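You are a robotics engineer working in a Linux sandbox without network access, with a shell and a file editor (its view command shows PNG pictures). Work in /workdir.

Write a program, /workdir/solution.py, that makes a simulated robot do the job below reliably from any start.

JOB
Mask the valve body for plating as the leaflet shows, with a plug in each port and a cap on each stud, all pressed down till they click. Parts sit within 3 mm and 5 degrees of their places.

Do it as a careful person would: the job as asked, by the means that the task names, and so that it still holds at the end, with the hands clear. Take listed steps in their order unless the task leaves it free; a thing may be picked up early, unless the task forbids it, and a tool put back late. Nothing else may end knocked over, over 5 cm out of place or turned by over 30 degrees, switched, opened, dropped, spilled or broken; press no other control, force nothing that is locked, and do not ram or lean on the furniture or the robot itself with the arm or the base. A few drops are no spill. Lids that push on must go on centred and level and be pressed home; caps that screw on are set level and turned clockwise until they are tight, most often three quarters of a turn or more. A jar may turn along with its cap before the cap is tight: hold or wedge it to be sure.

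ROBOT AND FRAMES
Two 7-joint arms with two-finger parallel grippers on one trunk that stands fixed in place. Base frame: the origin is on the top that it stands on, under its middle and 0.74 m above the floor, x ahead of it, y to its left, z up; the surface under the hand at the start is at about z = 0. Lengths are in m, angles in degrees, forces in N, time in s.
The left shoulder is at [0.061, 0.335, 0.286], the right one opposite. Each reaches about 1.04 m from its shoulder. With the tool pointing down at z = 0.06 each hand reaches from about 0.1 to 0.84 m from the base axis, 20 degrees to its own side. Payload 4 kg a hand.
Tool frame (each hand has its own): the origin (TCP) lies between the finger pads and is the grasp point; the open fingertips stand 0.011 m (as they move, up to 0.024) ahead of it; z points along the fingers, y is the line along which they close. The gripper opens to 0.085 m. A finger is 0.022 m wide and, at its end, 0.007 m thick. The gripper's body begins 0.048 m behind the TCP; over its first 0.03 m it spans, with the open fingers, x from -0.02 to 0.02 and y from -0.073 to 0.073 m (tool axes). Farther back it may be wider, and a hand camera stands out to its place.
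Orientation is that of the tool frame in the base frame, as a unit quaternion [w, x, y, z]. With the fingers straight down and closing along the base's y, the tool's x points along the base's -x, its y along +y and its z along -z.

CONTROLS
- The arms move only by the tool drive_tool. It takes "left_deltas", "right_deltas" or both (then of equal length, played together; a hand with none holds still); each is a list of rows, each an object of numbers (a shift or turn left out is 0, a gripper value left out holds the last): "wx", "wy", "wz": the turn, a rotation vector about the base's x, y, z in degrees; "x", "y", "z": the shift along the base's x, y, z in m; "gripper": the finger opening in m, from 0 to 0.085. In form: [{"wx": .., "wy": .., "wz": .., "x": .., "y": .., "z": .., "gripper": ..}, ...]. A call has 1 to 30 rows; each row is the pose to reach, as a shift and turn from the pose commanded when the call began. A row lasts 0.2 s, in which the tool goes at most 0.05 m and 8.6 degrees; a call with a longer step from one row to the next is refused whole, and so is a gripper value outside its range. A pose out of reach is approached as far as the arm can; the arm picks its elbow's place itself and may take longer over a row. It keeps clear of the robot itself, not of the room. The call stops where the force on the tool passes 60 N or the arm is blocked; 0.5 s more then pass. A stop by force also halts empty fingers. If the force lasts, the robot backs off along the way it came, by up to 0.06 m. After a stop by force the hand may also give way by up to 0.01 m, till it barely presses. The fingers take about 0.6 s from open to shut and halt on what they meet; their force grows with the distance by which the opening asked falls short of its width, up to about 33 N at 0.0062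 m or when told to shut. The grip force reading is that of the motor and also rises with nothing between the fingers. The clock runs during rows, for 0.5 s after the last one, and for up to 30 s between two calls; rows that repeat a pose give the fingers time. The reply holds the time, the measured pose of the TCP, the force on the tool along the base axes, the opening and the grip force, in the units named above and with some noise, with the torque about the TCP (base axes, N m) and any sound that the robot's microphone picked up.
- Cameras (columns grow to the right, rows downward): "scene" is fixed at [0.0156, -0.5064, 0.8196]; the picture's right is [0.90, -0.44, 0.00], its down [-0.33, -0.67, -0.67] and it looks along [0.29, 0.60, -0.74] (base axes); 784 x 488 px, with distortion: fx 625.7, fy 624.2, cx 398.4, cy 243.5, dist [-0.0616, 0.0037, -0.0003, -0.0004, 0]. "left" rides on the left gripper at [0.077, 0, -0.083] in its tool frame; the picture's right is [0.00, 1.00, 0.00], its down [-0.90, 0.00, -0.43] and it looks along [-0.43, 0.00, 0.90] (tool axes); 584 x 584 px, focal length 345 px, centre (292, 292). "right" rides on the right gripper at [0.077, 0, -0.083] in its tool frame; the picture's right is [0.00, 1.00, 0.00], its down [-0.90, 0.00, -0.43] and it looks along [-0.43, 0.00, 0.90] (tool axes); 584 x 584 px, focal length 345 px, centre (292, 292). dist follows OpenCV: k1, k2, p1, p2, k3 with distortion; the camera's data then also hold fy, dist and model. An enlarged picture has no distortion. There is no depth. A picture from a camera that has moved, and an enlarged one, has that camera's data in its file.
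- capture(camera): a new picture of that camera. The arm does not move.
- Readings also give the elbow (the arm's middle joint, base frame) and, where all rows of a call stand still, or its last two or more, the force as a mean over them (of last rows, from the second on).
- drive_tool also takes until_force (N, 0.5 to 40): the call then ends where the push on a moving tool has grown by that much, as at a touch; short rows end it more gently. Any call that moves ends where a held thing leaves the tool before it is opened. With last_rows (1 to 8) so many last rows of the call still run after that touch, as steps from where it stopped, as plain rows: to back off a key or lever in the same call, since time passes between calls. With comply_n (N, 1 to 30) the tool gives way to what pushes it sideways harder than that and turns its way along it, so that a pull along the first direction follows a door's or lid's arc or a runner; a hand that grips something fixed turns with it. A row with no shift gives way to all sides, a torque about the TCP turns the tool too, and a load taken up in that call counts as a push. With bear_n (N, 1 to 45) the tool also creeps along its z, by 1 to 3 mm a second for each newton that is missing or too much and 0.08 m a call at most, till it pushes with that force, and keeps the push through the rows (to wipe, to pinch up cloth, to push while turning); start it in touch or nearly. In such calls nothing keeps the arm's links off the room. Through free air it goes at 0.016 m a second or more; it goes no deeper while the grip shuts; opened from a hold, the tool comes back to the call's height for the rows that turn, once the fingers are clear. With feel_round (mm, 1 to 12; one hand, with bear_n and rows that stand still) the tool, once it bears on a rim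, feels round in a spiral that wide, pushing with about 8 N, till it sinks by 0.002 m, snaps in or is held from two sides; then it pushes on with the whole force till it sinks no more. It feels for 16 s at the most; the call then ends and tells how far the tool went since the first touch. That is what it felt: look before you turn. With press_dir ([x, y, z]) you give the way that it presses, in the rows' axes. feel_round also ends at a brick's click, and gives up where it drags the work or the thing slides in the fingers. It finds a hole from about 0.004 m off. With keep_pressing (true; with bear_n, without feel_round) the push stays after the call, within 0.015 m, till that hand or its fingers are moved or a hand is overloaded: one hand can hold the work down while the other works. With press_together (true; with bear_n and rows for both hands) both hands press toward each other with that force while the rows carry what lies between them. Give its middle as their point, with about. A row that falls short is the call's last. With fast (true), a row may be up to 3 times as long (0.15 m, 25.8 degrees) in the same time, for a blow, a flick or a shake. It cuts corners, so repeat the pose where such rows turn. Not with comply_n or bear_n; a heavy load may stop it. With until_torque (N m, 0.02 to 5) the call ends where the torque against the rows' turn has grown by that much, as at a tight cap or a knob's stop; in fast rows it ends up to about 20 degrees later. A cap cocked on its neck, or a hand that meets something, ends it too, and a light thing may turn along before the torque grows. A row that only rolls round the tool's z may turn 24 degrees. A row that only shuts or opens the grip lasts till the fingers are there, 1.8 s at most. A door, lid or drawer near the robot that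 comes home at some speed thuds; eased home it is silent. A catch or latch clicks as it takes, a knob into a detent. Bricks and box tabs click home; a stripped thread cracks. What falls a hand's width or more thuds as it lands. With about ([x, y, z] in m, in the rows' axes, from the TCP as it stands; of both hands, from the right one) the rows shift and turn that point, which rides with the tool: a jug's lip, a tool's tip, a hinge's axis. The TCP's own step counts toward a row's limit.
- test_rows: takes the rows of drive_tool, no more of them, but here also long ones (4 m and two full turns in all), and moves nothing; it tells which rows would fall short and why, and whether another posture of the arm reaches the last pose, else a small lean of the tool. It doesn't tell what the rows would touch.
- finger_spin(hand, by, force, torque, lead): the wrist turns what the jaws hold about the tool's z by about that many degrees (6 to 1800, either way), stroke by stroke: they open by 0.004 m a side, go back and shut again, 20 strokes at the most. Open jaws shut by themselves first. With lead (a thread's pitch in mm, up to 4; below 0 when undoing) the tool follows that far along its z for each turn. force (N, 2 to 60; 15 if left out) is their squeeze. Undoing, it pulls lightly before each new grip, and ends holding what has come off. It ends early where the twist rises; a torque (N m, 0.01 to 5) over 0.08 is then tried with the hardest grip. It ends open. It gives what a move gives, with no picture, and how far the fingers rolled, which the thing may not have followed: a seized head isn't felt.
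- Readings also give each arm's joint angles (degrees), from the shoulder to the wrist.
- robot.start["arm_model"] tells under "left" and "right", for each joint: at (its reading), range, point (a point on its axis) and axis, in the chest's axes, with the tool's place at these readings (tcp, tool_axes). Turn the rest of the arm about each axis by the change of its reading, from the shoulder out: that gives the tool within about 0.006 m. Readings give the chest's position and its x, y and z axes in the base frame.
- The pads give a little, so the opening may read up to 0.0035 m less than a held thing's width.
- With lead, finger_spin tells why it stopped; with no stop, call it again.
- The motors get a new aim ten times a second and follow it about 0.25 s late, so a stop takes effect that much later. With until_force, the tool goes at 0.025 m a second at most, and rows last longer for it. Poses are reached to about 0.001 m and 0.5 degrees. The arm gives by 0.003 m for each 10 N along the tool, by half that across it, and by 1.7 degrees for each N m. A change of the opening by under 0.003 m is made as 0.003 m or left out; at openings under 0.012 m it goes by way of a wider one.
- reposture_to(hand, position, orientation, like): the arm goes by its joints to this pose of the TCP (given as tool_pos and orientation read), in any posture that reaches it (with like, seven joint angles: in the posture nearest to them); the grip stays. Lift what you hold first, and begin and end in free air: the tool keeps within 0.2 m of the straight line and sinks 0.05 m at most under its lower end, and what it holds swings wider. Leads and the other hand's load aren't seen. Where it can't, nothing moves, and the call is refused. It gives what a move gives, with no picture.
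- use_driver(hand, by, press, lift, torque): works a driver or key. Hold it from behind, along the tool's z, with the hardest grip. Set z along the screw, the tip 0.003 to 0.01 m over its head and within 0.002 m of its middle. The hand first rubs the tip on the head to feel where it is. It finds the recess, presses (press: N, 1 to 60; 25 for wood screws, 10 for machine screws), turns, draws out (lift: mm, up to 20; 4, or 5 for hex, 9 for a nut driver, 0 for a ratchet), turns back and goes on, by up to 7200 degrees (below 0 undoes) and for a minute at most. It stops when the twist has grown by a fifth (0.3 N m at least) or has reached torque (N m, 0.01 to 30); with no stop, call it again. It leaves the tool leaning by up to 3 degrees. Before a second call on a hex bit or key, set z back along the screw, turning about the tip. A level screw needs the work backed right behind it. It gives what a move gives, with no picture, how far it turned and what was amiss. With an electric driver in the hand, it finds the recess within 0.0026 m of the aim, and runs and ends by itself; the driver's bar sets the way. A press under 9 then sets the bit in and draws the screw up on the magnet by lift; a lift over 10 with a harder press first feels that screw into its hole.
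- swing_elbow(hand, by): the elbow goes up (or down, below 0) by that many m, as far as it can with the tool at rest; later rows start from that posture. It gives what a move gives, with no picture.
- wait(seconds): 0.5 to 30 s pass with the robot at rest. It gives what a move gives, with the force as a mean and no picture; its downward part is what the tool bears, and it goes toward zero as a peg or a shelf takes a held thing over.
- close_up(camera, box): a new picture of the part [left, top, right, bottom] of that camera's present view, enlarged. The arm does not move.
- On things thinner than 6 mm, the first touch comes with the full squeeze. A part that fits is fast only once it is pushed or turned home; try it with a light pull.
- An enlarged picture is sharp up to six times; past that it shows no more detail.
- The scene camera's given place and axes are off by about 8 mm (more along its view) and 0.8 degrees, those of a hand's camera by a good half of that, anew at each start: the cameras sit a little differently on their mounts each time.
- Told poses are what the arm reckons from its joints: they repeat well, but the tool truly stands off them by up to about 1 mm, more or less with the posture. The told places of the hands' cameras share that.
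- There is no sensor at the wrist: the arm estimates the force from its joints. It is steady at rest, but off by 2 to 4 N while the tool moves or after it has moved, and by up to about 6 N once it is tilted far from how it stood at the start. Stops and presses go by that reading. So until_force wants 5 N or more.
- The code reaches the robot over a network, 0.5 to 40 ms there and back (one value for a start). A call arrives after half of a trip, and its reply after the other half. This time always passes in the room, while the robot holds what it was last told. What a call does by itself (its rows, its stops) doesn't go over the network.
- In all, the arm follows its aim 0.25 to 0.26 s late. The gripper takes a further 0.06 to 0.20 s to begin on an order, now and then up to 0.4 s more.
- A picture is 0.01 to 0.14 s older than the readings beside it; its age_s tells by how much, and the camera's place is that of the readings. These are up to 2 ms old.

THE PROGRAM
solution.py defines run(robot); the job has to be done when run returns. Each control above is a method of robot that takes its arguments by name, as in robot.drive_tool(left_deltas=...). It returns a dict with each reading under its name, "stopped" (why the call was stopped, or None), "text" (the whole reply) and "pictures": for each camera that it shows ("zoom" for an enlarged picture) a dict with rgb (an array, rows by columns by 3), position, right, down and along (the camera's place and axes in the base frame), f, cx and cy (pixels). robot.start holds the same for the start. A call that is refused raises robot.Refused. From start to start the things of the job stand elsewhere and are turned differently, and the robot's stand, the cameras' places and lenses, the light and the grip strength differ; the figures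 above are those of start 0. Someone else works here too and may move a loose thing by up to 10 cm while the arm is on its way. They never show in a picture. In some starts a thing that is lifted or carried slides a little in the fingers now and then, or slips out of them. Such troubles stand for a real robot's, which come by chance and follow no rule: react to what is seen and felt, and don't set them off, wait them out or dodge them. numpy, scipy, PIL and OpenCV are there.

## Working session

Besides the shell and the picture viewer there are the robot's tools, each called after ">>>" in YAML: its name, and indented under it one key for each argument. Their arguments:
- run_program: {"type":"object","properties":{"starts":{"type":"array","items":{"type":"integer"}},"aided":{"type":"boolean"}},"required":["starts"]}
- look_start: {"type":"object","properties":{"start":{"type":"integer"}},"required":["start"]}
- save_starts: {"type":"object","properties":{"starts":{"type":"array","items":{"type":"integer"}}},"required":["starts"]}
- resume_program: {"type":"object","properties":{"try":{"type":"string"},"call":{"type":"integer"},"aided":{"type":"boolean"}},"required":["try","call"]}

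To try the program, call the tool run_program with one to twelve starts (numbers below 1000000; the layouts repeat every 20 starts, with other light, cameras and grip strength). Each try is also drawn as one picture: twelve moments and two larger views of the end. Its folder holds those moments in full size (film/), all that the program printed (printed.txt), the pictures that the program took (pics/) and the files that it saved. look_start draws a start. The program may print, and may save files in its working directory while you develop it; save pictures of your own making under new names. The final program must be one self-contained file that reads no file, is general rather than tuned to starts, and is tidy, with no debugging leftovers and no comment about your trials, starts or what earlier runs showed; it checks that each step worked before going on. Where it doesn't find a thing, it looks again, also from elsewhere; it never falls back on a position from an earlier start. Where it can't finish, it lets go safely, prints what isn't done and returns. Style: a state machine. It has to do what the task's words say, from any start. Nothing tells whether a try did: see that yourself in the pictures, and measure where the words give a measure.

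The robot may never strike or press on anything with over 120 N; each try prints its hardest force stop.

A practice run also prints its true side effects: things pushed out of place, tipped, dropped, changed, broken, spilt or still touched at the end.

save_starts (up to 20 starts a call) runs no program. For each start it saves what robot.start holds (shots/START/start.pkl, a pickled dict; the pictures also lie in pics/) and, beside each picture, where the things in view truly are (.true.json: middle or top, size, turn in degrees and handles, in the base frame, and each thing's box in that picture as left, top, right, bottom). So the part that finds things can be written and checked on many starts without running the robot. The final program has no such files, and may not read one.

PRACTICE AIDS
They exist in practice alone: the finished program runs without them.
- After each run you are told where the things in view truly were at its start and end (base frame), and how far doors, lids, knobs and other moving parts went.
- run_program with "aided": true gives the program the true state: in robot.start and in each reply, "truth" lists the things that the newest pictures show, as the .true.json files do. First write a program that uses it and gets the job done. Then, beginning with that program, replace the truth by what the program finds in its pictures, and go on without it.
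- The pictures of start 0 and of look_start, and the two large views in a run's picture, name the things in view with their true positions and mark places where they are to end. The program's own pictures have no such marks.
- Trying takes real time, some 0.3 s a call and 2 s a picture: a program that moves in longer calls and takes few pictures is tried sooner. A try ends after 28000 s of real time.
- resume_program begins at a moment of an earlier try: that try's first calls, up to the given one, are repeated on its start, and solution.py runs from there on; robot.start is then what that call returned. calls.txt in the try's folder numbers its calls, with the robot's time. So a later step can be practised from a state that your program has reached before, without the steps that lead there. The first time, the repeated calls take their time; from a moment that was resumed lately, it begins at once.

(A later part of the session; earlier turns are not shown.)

>>> run_program:
  starts: [100,101,102,103,104,105,106,107,108,109,110,111]

```text
start 100: the program ran to its end; ended at 689 s after 387 calls; force stops 0; side effects: none; picture: runs/020_start100/film.png
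truly, at the start (base frame, m): valve body middle [0.173, -0.079, 0.032], turned 45.0 degrees; large masking plug middle [0.331, -0.006, 0.01], turned 162.0 degrees; large masking plug middle [0.186, 0.174, 0.01], turned 136.0 degrees; small masking plug middle [0.304, 0.165, 0.008], turned 20.0 degrees; small masking plug middle [0.414, -0.064, 0.008], turned 3.0 degrees; masking cap middle [0.217, 0.039, 0.009], turned 64.0 degrees; masking cap middle [0.342, -0.066, 0.009], turned 144.0 degrees; masking cap middle [0.271, 0.032, 0.009], turned 127.0 degrees; masking leaflet middle [0.573, -0.095, 0.133], turned -96.0 degrees; thumb nut middle [0.367, 0.306, 0.026], turned -90.0 degrees; plug holder middle [0.295, 0.1, 0.011], turned -90.0 degrees; thumb nut middle [0.305, 0.306, 0.026], turned -90.0 degrees; rod cap middle [0.367, 0.362, 0.028], turned -90.0 degrees; thumb nut middle [0.243, 0.306, 0.026], turned -90.0 degrees; contact disc middle [0.305, 0.362, 0.022], turned -90.0 degrees; cap board middle [0.28, -0.22, 0.012], turned -90.0 degrees
truly, at the end (base frame, m): valve body middle [0.173, -0.079, 0.032], turned 45.0 degrees; large masking plug middle [0.171, -0.051, 0.049], turned -17.0 degrees; large masking plug middle [0.175, -0.106, 0.049], turned -151.0 degrees; small masking plug middle [0.201, -0.081, 0.049], turned -71.0 degrees; small masking plug middle [0.12, -0.102, 0.049], turned -84.0 degrees; masking cap middle [0.15, -0.132, 0.056], turned -23.0 degrees; masking cap middle [0.226, -0.055, 0.056], turned -71.0 degrees; masking cap middle [0.196, -0.026, 0.056], turned 157.0 degrees; plug holder middle [0.295, 0.1, 0.011], turned -90.0 degrees; cap board middle [0.28, -0.22, 0.012], turned -90.0 degrees; barrel gear wheel middle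 [0.29, 0.64, 0.065], turned -90.0 degrees; spacer middle [0.243, 0.474, 0.026], turned -90.0 degrees; punched panel middle [0.298, 0.81, 0.053], turned -90.0 degrees; contact rod middle [0.367, 0.474, 0.074], turned -90.0 degrees; punched panel middle [0.332, 0.81, 0.053], turned -90.0 degrees; contact disc middle [0.305, 0.474, 0.022], turned -90.0 degrees
The valve body is masked.

start 101: the program ran to its end; ended at 754 s after 418 calls; force stops 0; side effects: none; picture: runs/020_start101/film.png
truly, at the start (base frame, m): valve body middle [0.26, -0.01, 0.032], turned -90.0 degrees; large masking plug middle [0.137, -0.009, 0.01], turned -43.0 degrees; large masking plug middle [0.164, 0.221, 0.01], turned -57.0 degrees; small masking plug middle [0.11, 0.073, 0.009], turned 124.0 degrees; small masking plug middle [0.174, -0.058, 0.008], turned 60.0 degrees; masking cap middle [0.278, -0.158, 0.009], turned 153.0 degrees; masking cap middle [0.183, -0.201, 0.009], turned 134.0 degrees; masking cap middle [0.331, 0.045, 0.009], turned -120.0 degrees; masking leaflet middle [0.566, -0.081, 0.133], turned -91.0 degrees; plug holder middle [0.295, 0.15, 0.011], turned -90.0 degrees; thumb nut middle [0.367, 0.356, 0.026], turned -90.0 degrees; cap board middle [0.375, -0.189, 0.012], turned -90.0 degrees; thumb nut middle [0.305, 0.356, 0.026], turned -90.0 degrees; rod cap middle [0.367, 0.412, 0.028], turned -90.0 degrees; red plug middle [0.37, -0.403, 0.007], turned 90.0 degrees; thumb nut middle [0.243, 0.356, 0.026], turned -90.0 degrees
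truly, at the end (base frame, m): valve body middle [0.26, -0.01, 0.032], turned -90.0 degrees; large masking plug middle [0.281, -0.028, 0.049], turned -116.0 degrees; large masking plug middle [0.239, 0.008, 0.049], turned -102.0 degrees; small masking plug middle [0.239, -0.028, 0.049], turned -58.0 degrees; small masking plug middle [0.281, 0.044, 0.049], turned -33.0 degrees; masking cap middle [0.281, -0.064, 0.056], turned -109.0 degrees; masking cap middle [0.239, -0.064, 0.056], turned 158.0 degrees; masking cap middle [0.239, 0.044, 0.056], turned 15.0 degrees; cap board middle [0.375, -0.189, 0.012], turned -90.0 degrees; spacer middle [0.243, 0.524, 0.026], turned -90.0 degrees; barrel gear wheel middle [0.29, 0.69, 0.065], turned -90.0 degrees; contact rod middle [0.367, 0.524, 0.074], turned -90.0 degrees; plug holder middle [0.295, 0.15, 0.011], turned -90.0 degrees; contact disc middle [0.305, 0.524, 0.022], turned -90.0 degrees; spacer middle [0.243, 0.468, 0.026], turned -90.0 degrees; punched panel middle [0.23, 0.86, 0.053], turned -90.0 degrees
The valve body is masked.

start 102: the program ran to its end; ended at 786 s after 435 calls; force stops 0; side effects: none; picture: runs/020_start102/film.png
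truly, at the start (base frame, m): valve body middle [0.237, -0.123, 0.032], turned -52.0 degrees; large masking plug middle [0.053, -0.142, 0.01], turned -145.0 degrees; large masking plug middle [0.068, 0.135, 0.01], turned -170.0 degrees; small masking plug middle [0.244, 0.114, 0.009], turned -61.0 degrees; small masking plug middle [0.313, 0.154, 0.009], turned -122.0 degrees; masking cap middle [0.347, -0.277, 0.009], turned 22.0 degrees; masking cap middle [0.126, -0.124, 0.009], turned -75.0 degrees; masking cap middle [0.264, -0.327, 0.009], turned -107.0 degrees; masking leaflet middle [0.514, -0.09, 0.133], turned -99.0 degrees; thumb nut middle [0.317, 0.256, 0.026], turned -90.0 degrees; rod cap middle [0.317, 0.312, 0.028], turned -90.0 degrees; thumb nut middle [0.255, 0.256, 0.026], turned -90.0 degrees; plug holder middle [0.245, 0.05, 0.011], turned -90.0 degrees; contact disc middle [0.255, 0.312, 0.022], turned -90.0 degrees; bearing bush middle [0.317, 0.368, 0.017], turned -90.0 degrees; thumb nut middle [0.193, 0.256, 0.026], turned -90.0 degrees
truly, at the end (base frame, m): valve body middle [0.237, -0.123, 0.032], turned -52.0 degrees; large masking plug middle [0.265, -0.125, 0.049], turned 84.0 degrees; large masking plug middle [0.209, -0.122, 0.049], turned 114.0 degrees; small masking plug middle [0.221, -0.068, 0.049], turned 16.0 degrees; small masking plug middle [0.231, -0.15, 0.049], turned 169.0 degrees; masking cap middle [0.286, -0.153, 0.056], turned -122.0 degrees; masking cap middle [0.187, -0.093, 0.056], turned 73.0 degrees; masking cap middle [0.253, -0.179, 0.056], turned -94.0 degrees; cap board middle [0.23, -0.27, 0.012], turned -90.0 degrees; masking leaflet middle [0.514, -0.09, 0.133], turned -99.0 degrees; plug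 holder middle [0.245, 0.05, 0.011], turned -90.0 degrees; orange plug middle [0.24, -0.533, 0.007], turned 90.0 degrees; black plug middle [0.16, -0.483, 0.007], turned 90.0 degrees; red plug middle [0.32, -0.503, 0.007], turned 90.0 degrees
PICK: the left hand didn't get hold of the cap
The valve body is masked.

start 103: the program ran to its end; ended at 772 s after 415 calls; force stops 0; side effects: none; picture: runs/020_start103/film.png
truly, at the start (base frame, m): valve body middle [0.18, -0.081, 0.032], turned 18.0 degrees; large masking plug middle [0.356, -0.098, 0.01], turned 70.0 degrees; large masking plug middle [0.094, 0.093, 0.01], turned -144.0 degrees; small masking plug middle [0.161, 0.076, 0.008], turned -27.0 degrees; small masking plug middle [0.247, 0.192, 0.008], turned -21.0 degrees; masking cap middle [0.355, -0.298, 0.009], turned 6.0 degrees; masking cap middle [0.209, -0.271, 0.009], turned -144.0 degrees; masking cap middle [0.302, 0.01, 0.009], turned -75.0 degrees; plug holder middle [0.295, 0.1, 0.011], turned -90.0 degrees; masking leaflet middle [0.557, -0.149, 0.133], turned -98.0 degrees; thumb nut middle [0.367, 0.306, 0.026], turned -90.0 degrees; red plug middle [0.37, -0.453, 0.007], turned 90.0 degrees; thumb nut middle [0.305, 0.306, 0.026], turned -90.0 degrees; rod cap middle [0.367, 0.362, 0.028], turned -90.0 degrees; orange plug middle [0.29, -0.483, 0.007], turned 90.0 degrees; thumb nut middle [0.243, 0.306, 0.026], turned -90.0 degrees
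truly, at the end (base frame, m): valve body middle [0.18, -0.081, 0.032], turned 18.0 degrees; large masking plug middle [0.191, -0.055, 0.049], turned 138.0 degrees; large masking plug middle [0.169, -0.106, 0.049], turned -35.0 degrees; small masking plug middle [0.122, -0.078, 0.049], turned 72.0 degrees; small masking plug middle [0.204, -0.095, 0.049], turned 82.0 degrees; masking cap middle [0.238, -0.084, 0.056], turned 87.0 degrees; masking cap middle [0.225, -0.044, 0.056], turned -61.0 degrees; masking cap middle [0.135, -0.118, 0.056], turned -39.0 degrees; cap board middle [0.28, -0.22, 0.012], turned -90.0 degrees; plug holder middle [0.295, 0.1, 0.011], turned -90.0 degrees; masking leaflet middle [0.557, -0.149, 0.133], turned -98.0 degrees; orange plug middle [0.29, -0.483, 0.007], turned 90.0 degrees; black plug middle [0.21, -0.433, 0.007], turned 90.0 degrees; red plug middle [0.37, -0.453, 0.007], turned 90.0 degrees
The valve body is masked.

start 104: the program ran to its end; ended at 705 s after 409 calls; force stops 0; side effects: none; picture: runs/020_start104/film.png
truly, at the start (base frame, m): valve body middle [0.26, -0.06, 0.032], turned -90.0 degrees; large masking plug middle [0.103, -0.091, 0.01], turned -160.0 degrees; large masking plug middle [0.341, 0.053, 0.01], turned -61.0 degrees; small masking plug middle [0.338, 0.003, 0.009], turned 119.0 degrees; small masking plug middle [0.349, -0.117, 0.008], turned 33.0 degrees; masking cap middle [0.38, -0.166, 0.009], turned -131.0 degrees; masking cap middle [0.384, -0.035, 0.009], turned -17.0 degrees; masking cap middle [0.189, -0.046, 0.009], turned -171.0 degrees; thumb nut middle [0.367, 0.306, 0.026], turned -90.0 degrees; masking leaflet middle [0.541, -0.084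, 0.133], turned -98.0 degrees; rod cap middle [0.367, 0.362, 0.028], turned -90.0 degrees; plug holder middle [0.295, 0.1, 0.011], turned -90.0 degrees; parts board middle [0.305, 0.39, 0.013], turned -90.0 degrees; cap board middle [0.28, -0.22, 0.012], turned -90.0 degrees; red plug middle [0.37, -0.453, 0.007], turned 90.0 degrees; orange plug middle [0.29, -0.483, 0.007], turned 90.0 degrees
truly, at the end (base frame, m): valve body middle [0.26, -0.06, 0.032], turned -90.0 degrees; large masking plug middle [0.239, -0.042, 0.049], turned 57.0 degrees; large masking plug middle [0.281, -0.078, 0.049], turned -143.0 degrees; small masking plug middle [0.281, -0.006, 0.049], turned 141.0 degrees; small masking plug middle [0.239, -0.078, 0.049], turned -49.0 degrees; masking cap middle [0.239, -0.114, 0.056], turned -14.0 degrees; masking cap middle [0.281, -0.114, 0.056], turned 10.0 degrees; masking cap middle [0.239, -0.006, 0.056], turned 20.0 degrees; cap board middle [0.28, -0.22, 0.012], turned -90.0 degrees; plug holder middle [0.295, 0.1, 0.011], turned -90.0 degrees; masking leaflet middle [0.541, -0.084, 0.133], turned -98.0 degrees; orange plug middle [0.29, -0.483, 0.007], turned 90.0 degrees; black plug middle [0.21, -0.433, 0.007], turned 90.0 degrees; red plug middle [0.37, -0.453, 0.007], turned 90.0 degrees
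The valve body is masked.

start 105: the program ran to its end; ended at 776 s after 444 calls; force stops 0; side effects: none; picture: runs/020_start105/film.png
truly, at the start (base frame, m): valve body middle [0.26, 0.04, 0.032], turned -90.0 degrees; large masking plug middle [0.346, -0.009, 0.01], turned -146.0 degrees; large masking plug middle [0.138, -0.032, 0.01], turned -51.0 degrees; small masking plug middle [0.397, -0.089, 0.008], turned 122.0 degrees; small masking plug middle [0.347, 0.058, 0.008], turned -124.0 degrees; masking cap middle [0.184, 0.094, 0.009], turned -101.0 degrees; masking cap middle [0.184, -0.173, 0.009], turned 70.0 degrees; masking cap middle [0.363, -0.211, 0.009], turned 180.0 degrees; masking leaflet middle [0.569, 0.062, 0.133], turned -82.0 degrees; plug holder middle [0.295, 0.2, 0.011], turned -90.0 degrees; red plug middle [0.37, -0.353, 0.007], turned 90.0 degrees; thumb nut middle [0.367, 0.406, 0.026], turned -90.0 degrees; thumb nut middle [0.305, 0.406, 0.026], turned -90.0 degrees; orange plug middle [0.29, -0.383, 0.007], turned 90.0 degrees; cap board middle [0.28, -0.12, 0.012], turned -90.0 degrees; rod cap middle [0.367, 0.462, 0.028], turned -90.0 degrees
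truly, at the end (base frame, m): valve body middle [0.26, 0.04, 0.032], turned -90.0 degrees; large masking plug middle [0.281, 0.022, 0.049], turned -129.0 degrees; large masking plug middle [0.239, 0.058, 0.049], turned -102.0 degrees; small masking plug middle [0.239, 0.022, 0.049], turned -27.0 degrees; small masking plug middle [0.281, 0.094, 0.049], turned -28.0 degrees; masking cap middle [0.239, 0.094, 0.056], turned 36.0 degrees; masking cap middle [0.281, -0.014, 0.056], turned -156.0 degrees; masking cap middle [0.239, -0.014, 0.056], turned -13.0 degrees; cap board middle [0.28, -0.12, 0.012], turned -90.0 degrees; plug holder middle [0.295, 0.2, 0.011], turned -90.0 degrees; masking leaflet middle [0.569, 0.062, 0.133], turned -82.0 degrees; black plug middle [0.21, -0.333, 0.007], turned 90.0 degrees; orange plug middle [0.29, -0.383, 0.007], turned 90.0 degrees
PICK: the cap has slipped out
The valve body is masked.

start 106: the program ran to its end; ended at 868 s after 480 calls; force stops 0; side effects: none; picture: runs/020_start106/film.png
truly, at the start (base frame, m): valve body middle [0.287, 0.094, 0.032], turned -143.0 degrees; large masking plug middle [0.067, 0.228, 0.01], turned -66.0 degrees; large masking plug middle [0.202, 0.348, 0.01], turned 134.0 degrees; small masking plug middle [0.124, 0.136, 0.009], turned 142.0 degrees; small masking plug middle [0.334, -0.044, 0.008], turned 65.0 degrees; masking cap middle [0.1, -0.103, 0.009], turned -81.0 degrees; masking cap middle [0.154, 0.043, 0.009], turned 95.0 degrees; masking cap middle [0.138, -0.143, 0.009], turned -133.0 degrees; masking leaflet middle [0.501, 0.173, 0.133], turned -94.0 degrees; thumb nut middle [0.317, 0.456, 0.026], turned -90.0 degrees; rod cap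 middle [0.317, 0.512, 0.028], turned -90.0 degrees; thumb nut middle [0.255, 0.456, 0.026], turned -90.0 degrees; cap board middle [0.23, -0.07, 0.012], turned -90.0 degrees; contact disc middle [0.255, 0.512, 0.022], turned -90.0 degrees; plug holder middle [0.245, 0.25, 0.011], turned -90.0 degrees; thumb nut middle [0.193, 0.456, 0.026], turned -90.0 degrees
truly, at the end (base frame, m): valve body middle [0.287, 0.094, 0.032], turned -143.0 degrees; large masking plug middle [0.285, 0.067, 0.049], turned 7.0 degrees; large masking plug middle [0.288, 0.122, 0.049], turned -177.0 degrees; small masking plug middle [0.26, 0.1, 0.049], turned -91.0 degrees; small masking plug middle [0.342, 0.11, 0.049], turned -88.0 degrees; masking cap middle [0.256, 0.045, 0.056], turned 138.0 degrees; masking cap middle [0.317, 0.144, 0.056], turned 143.0 degrees; masking cap middle [0.231, 0.079, 0.056], turned 112.0 degrees; contact rod middle [0.317, 0.624, 0.074], turned -90.0 degrees; cap board middle [0.23, -0.07, 0.012], turned -90.0 degrees; spacer middle [0.193, 0.624, 0.026], turned -90.0 degrees; plug holder middle [0.245, 0.25, 0.011], turned -90.0 degrees; spacer middle [0.193, 0.568, 0.026], turned -90.0 degrees; contact disc middle [0.255, 0.568, 0.022], turned -90.0 degrees; spacer middle [0.193, 0.512, 0.026], turned -90.0 degrees; masking leaflet middle [0.501, 0.173, 0.133], turned -94.0 degrees
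HAND_OVER: the cap sits too badly in the fingers to be handed over
The valve body is masked.

start 107: the program ran to its end; ended at 863 s after 484 calls; force stops 0; side effects: none; picture: runs/020_start107/film.png
truly, at the start (base frame, m): valve body middle [0.294, -0.057, 0.032], turned 178.0 degrees; large masking plug middle [0.337, 0.142, 0.01], turned 97.0 degrees; large masking plug middle [0.427, -0.31, 0.01], turned -76.0 degrees; small masking plug middle [0.149, 0.029, 0.008], turned -112.0 degrees; small masking plug middle [0.132, -0.147, 0.009], turned 112.0 degrees; masking cap middle [0.198, -0.146, 0.009], turned 166.0 degrees; masking cap middle [0.21, -0.35, 0.009], turned -123.0 degrees; masking cap middle [0.34, -0.174, 0.009], turned 157.0 degrees; masking leaflet middle [0.539, -0.047, 0.133], turned -91.0 degrees; red plug middle [0.37, -0.503, 0.007], turned 90.0 degrees; orange plug middle [0.29, -0.533, 0.007], turned 90.0 degrees; plug holder middle [0.295, 0.05, 0.011], turned -90.0 degrees; thumb nut middle [0.367, 0.256, 0.026], turned -90.0 degrees
truly, at the end (base frame, m): valve body middle [0.294, -0.057, 0.032], turned 178.0 degrees; large masking plug middle [0.276, -0.077, 0.049], turned 141.0 degrees; large masking plug middle [0.313, -0.037, 0.049], turned 156.0 degrees; small masking plug middle [0.348, -0.08, 0.049], turned 92.0 degrees; small masking plug middle [0.277, -0.035, 0.049], turned 61.0 degrees; masking cap middle [0.349, -0.038, 0.056], turned -68.0 degrees; masking cap middle [0.24, -0.076, 0.056], turned 100.0 degrees; masking cap middle [0.241, -0.034, 0.056], turned -74.0 degrees; plug holder middle [0.295, 0.05, 0.011], turned -90.0 degrees; masking leaflet middle [0.539,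 -0.047, 0.133], turned -91.0 degrees; orange plug middle [0.29, -0.533, 0.007], turned 90.0 degrees; black plug middle [0.21, -0.483, 0.007], turned 90.0 degrees; cap board middle [0.28, -0.27, 0.012], turned -90.0 degrees; thumb nut middle [0.243, 0.256, 0.026], turned -90.0 degrees; thumb nut middle [0.305, 0.256, 0.026], turned -90.0 degrees; red plug middle [0.37, -0.503, 0.007], turned 90.0 degrees
PICK: the large plug has slipped out
PICK: the right hand didn't get hold of the cap
The valve body is masked.

start 108: the program ran to its end; ended at 844 s after 474 calls; force stops 0; side effects: none; picture: runs/020_start108/film.png
truly, at the start (base frame, m): valve body middle [0.31, -0.002, 0.032], turned -145.0 degrees; large masking plug middle [0.194, 0.136, 0.01], turned -99.0 degrees; large masking plug middle [0.392, 0.162, 0.01], turned -17.0 degrees; small masking plug middle [0.197, 0.022, 0.008], turned -37.0 degrees; small masking plug middle [0.322, 0.12, 0.008], turned -36.0 degrees; masking cap middle [0.292, -0.208, 0.008], turned -21.0 degrees; masking cap middle [0.146, -0.162, 0.008], turned -168.0 degrees; masking cap middle [0.267, 0.146, 0.009], turned -128.0 degrees; masking leaflet middle [0.542, 0.042, 0.133], turned -93.0 degrees; plug holder middle [0.295, 0.2, 0.011], turned -90.0 degrees; cap board middle [0.23, -0.158, 0.012], turned -98.0 degrees; thumb nut middle [0.367, 0.406, 0.026], turned -90.0 degrees; red plug middle [0.37, -0.353, 0.007], turned 90.0 degrees; thumb nut middle [0.305, 0.406, 0.026], turned -90.0 degrees; rod cap middle [0.367, 0.462, 0.028], turned -90.0 degrees; thumb nut middle [0.243, 0.406, 0.026], turned -90.0 degrees
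truly, at the end (base frame, m): valve body middle [0.31, -0.002, 0.032], turned -145.0 degrees; large masking plug middle [0.308, -0.029, 0.049], turned 13.0 degrees; large masking plug middle [0.313, 0.026, 0.049], turned 34.0 degrees; small masking plug middle [0.367, 0.012, 0.049], turned 90.0 degrees; small masking plug middle [0.283, 0.005, 0.049], turned 98.0 degrees; masking cap middle [0.278, -0.05, 0.056], turned 109.0 degrees; masking cap middle [0.254, -0.016, 0.056], turned 97.0 degrees; masking cap middle [0.342, 0.046, 0.056], turned -16.0 degrees; cap board middle [0.23, -0.158, 0.012], turned -98.0 degrees; plug holder middle [0.295, 0.2, 0.011], turned -90.0 degrees; masking leaflet middle [0.542, 0.042, 0.133], turned -93.0 degrees; contact disc middle [0.305, 0.518, 0.022], turned -90.0 degrees; parts board middle [0.305, 0.49, 0.013], turned -90.0 degrees; contact disc middle [0.305, 0.462, 0.022], turned -90.0 degrees; bearing bush middle [0.367, 0.518, 0.017], turned -90.0 degrees; thumb nut middle [0.243, 0.406, 0.026], turned -90.0 degrees
The valve body is masked.

start 109: the program ran to its end; ended at 901 s after 486 calls; force stops 0; side effects: none; picture: runs/020_start109/film.png
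truly, at the start (base frame, m): valve body middle [0.239, 0.07, 0.032], turned -2.0 degrees; large masking plug middle [0.345, -0.052, 0.01], turned -140.0 degrees; large masking plug middle [0.024, 0.116, 0.01], turned -72.0 degrees; small masking plug middle [0.118, 0.021, 0.009], turned -95.0 degrees; small masking plug middle [0.324, 0.16, 0.008], turned 133.0 degrees; masking cap middle [0.181, -0.174, 0.009], turned 66.0 degrees; masking cap middle [0.276, -0.166, 0.009], turned 142.0 degrees; masking cap middle [0.093, 0.135, 0.009], turned 81.0 degrees; masking leaflet middle [0.508, 0.052, 0.133], turned -90.0 degrees; plug holder middle [0.258, 0.235, 0.011], turned -120.0 degrees; thumb nut middle [0.317, 0.406, 0.026], turned -90.0 degrees; cap board middle [0.23, -0.12, 0.012], turned -90.0 degrees; thumb nut middle [0.255, 0.406, 0.026], turned -90.0 degrees; rod cap middle [0.317, 0.462, 0.028], turned -90.0 degrees; thumb nut middle [0.193, 0.406, 0.026], turned -90.0 degrees; contact disc middle [0.255, 0.462, 0.022], turned -90.0 degrees
truly, at the end (base frame, m): valve body middle [0.239, 0.07, 0.032], turned -2.0 degrees; large masking plug middle [0.258, 0.09, 0.049], turned -58.0 degrees; large masking plug middle [0.22, 0.05, 0.049], turned -2.0 degrees; small masking plug middle [0.256, 0.048, 0.049], turned 54.0 degrees; small masking plug middle [0.186, 0.093, 0.049], turned 63.0 degrees; masking cap middle [0.292, 0.047, 0.056], turned -121.0 degrees; masking cap middle [0.294, 0.089, 0.056], turned 162.0 degrees; masking cap middle [0.184, 0.051, 0.056], turned -60.0 degrees; masking leaflet middle [0.508, 0.052, 0.133], turned -90.0 degrees; contact rod middle [0.317, 0.574, 0.074], turned -90.0 degrees; cap board middle [0.23, -0.12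, 0.012], turned -90.0 degrees; plug holder middle [0.258, 0.235, 0.011], turned -120.0 degrees; contact disc middle [0.255, 0.518, 0.022], turned -90.0 degrees; bearing bush middle [0.317, 0.518, 0.017], turned -90.0 degrees; parts board middle [0.255, 0.49, 0.013], turned -90.0 degrees; contact disc middle [0.255, 0.462, 0.022], turned -90.0 degrees
The valve body is masked.

start 110: the program ran to its end; ended at 690 s after 393 calls; force stops 0; side effects: none; picture: runs/020_start110/film.png
truly, at the start (base frame, m): valve body middle [0.214, 0.047, 0.032], turned 175.0 degrees; large masking plug middle [0.407, 0.182, 0.01], turned -124.0 degrees; large masking plug middle [0.2, 0.163, 0.01], turned -85.0 degrees; small masking plug middle [0.195, 0.329, 0.008], turned -78.0 degrees; small masking plug middle [0.308, 0.179, 0.008], turned 4.0 degrees; masking cap middle [0.275, -0.14, 0.009], turned -112.0 degrees; masking cap middle [0.187, -0.038, 0.009], turned -168.0 degrees; masking cap middle [0.331, 0.002, 0.009], turned -21.0 degrees; masking leaflet middle [0.555, 0.118, 0.133], turned -93.0 degrees; cap board middle [0.28, -0.07, 0.012], turned -90.0 degrees; thumb nut middle [0.367, 0.456, 0.026], turned -90.0 degrees; thumb nut middle [0.305, 0.456, 0.026], turned -90.0 degrees; rod cap middle [0.367, 0.512, 0.028], turned -90.0 degrees; plug holder middle [0.295, 0.25, 0.011], turned -90.0 degrees; thumb nut middle [0.243, 0.456, 0.026], turned -90.0 degrees; contact disc middle [0.305, 0.512, 0.022], turned -90.0 degrees
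truly, at the end (base frame, m): valve body middle [0.214, 0.047, 0.032], turned 175.0 degrees; large masking plug middle [0.234, 0.066, 0.049], turned -52.0 degrees; large masking plug middle [0.194, 0.028, 0.049], turned -45.0 degrees; small masking plug middle [0.198, 0.07, 0.049], turned -145.0 degrees; small masking plug middle [0.266, 0.021, 0.049], turned -109.0 degrees; masking cap middle [0.162, 0.073, 0.056], turned -119.0 degrees; masking cap middle [0.27, 0.063, 0.056], turned -80.0 degrees; masking cap middle [0.158, 0.031, 0.056], turned -73.0 degrees; cap board middle [0.28, -0.07, 0.012], turned -90.0 degrees; plug holder middle [0.295, 0.25, 0.011], turned -90.0 degrees; masking leaflet middle [0.555, 0.118, 0.133], turned -93.0 degrees
The valve body is masked.

start 111: the program ran to its end; ended at 730 s after 424 calls; force stops 0; side effects: none; picture: runs/020_start111/film.png
truly, at the start (base frame, m): valve body middle [0.286, -0.063, 0.032], turned -176.0 degrees; large masking plug middle [0.321, 0.024, 0.01], turned -108.0 degrees; large masking plug middle [0.362, -0.15, 0.01], turned -20.0 degrees; small masking plug middle [0.268, 0.188, 0.008], turned -176.0 degrees; small masking plug middle [0.337, 0.198, 0.008], turned 36.0 degrees; masking cap middle [0.161, -0.284, 0.009], turned -128.0 degrees; masking cap middle [0.41, -0.057, 0.009], turned -119.0 degrees; masking cap middle [0.156, -0.168, 0.009], turned -32.0 degrees; masking leaflet middle [0.557, -0.054, 0.133], turned -88.0 degrees; plug holder middle [0.295, 0.1, 0.011], turned -90.0 degrees; thumb nut middle [0.367, 0.306, 0.026], turned -90.0 degrees; cap board middle [0.28, -0.22, 0.012], turned -90.0 degrees; thumb nut middle [0.305, 0.306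, 0.026], turned -90.0 degrees; rod cap middle [0.367, 0.362, 0.028], turned -90.0 degrees; red plug middle [0.37, -0.453, 0.007], turned 90.0 degrees; thumb nut middle [0.243, 0.306, 0.026], turned -90.0 degrees
truly, at the end (base frame, m): valve body middle [0.286, -0.063, 0.032], turned -176.0 degrees; large masking plug middle [0.27, -0.086, 0.049], turned 115.0 degrees; large masking plug middle [0.302, -0.041, 0.049], turned 141.0 degrees; small masking plug middle [0.341, -0.08, 0.049], turned -122.0 degrees; small masking plug middle [0.266, -0.044, 0.049], turned 68.0 degrees; masking cap middle [0.231, -0.046, 0.056], turned 142.0 degrees; masking cap middle [0.338, -0.038, 0.056], turned 120.0 degrees; masking cap middle [0.234, -0.088, 0.056], turned 108.0 degrees; plug holder middle [0.295, 0.1, 0.011], turned -90.0 degrees; cap board middle [0.28, -0.22, 0.012], turned -90.0 degrees; barrel gear wheel middle [0.29, 0.64, 0.065], turned -90.0 degrees; punched panel middle [0.23, 0.81, 0.053], turned -90.0 degrees; punched panel middle [0.264, 0.81, 0.053], turned -90.0 degrees; spacer middle [0.243, 0.474, 0.026], turned -90.0 degrees; contact rod middle [0.367, 0.474, 0.074], turned -90.0 degrees; masking leaflet middle [0.557, -0.054, 0.133], turned -88.0 degrees
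The valve body is masked.
```

```bash
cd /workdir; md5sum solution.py
```

```text
755b8e7c9ce9ffb9188b5bbdd8e05bcf  solution.py
```

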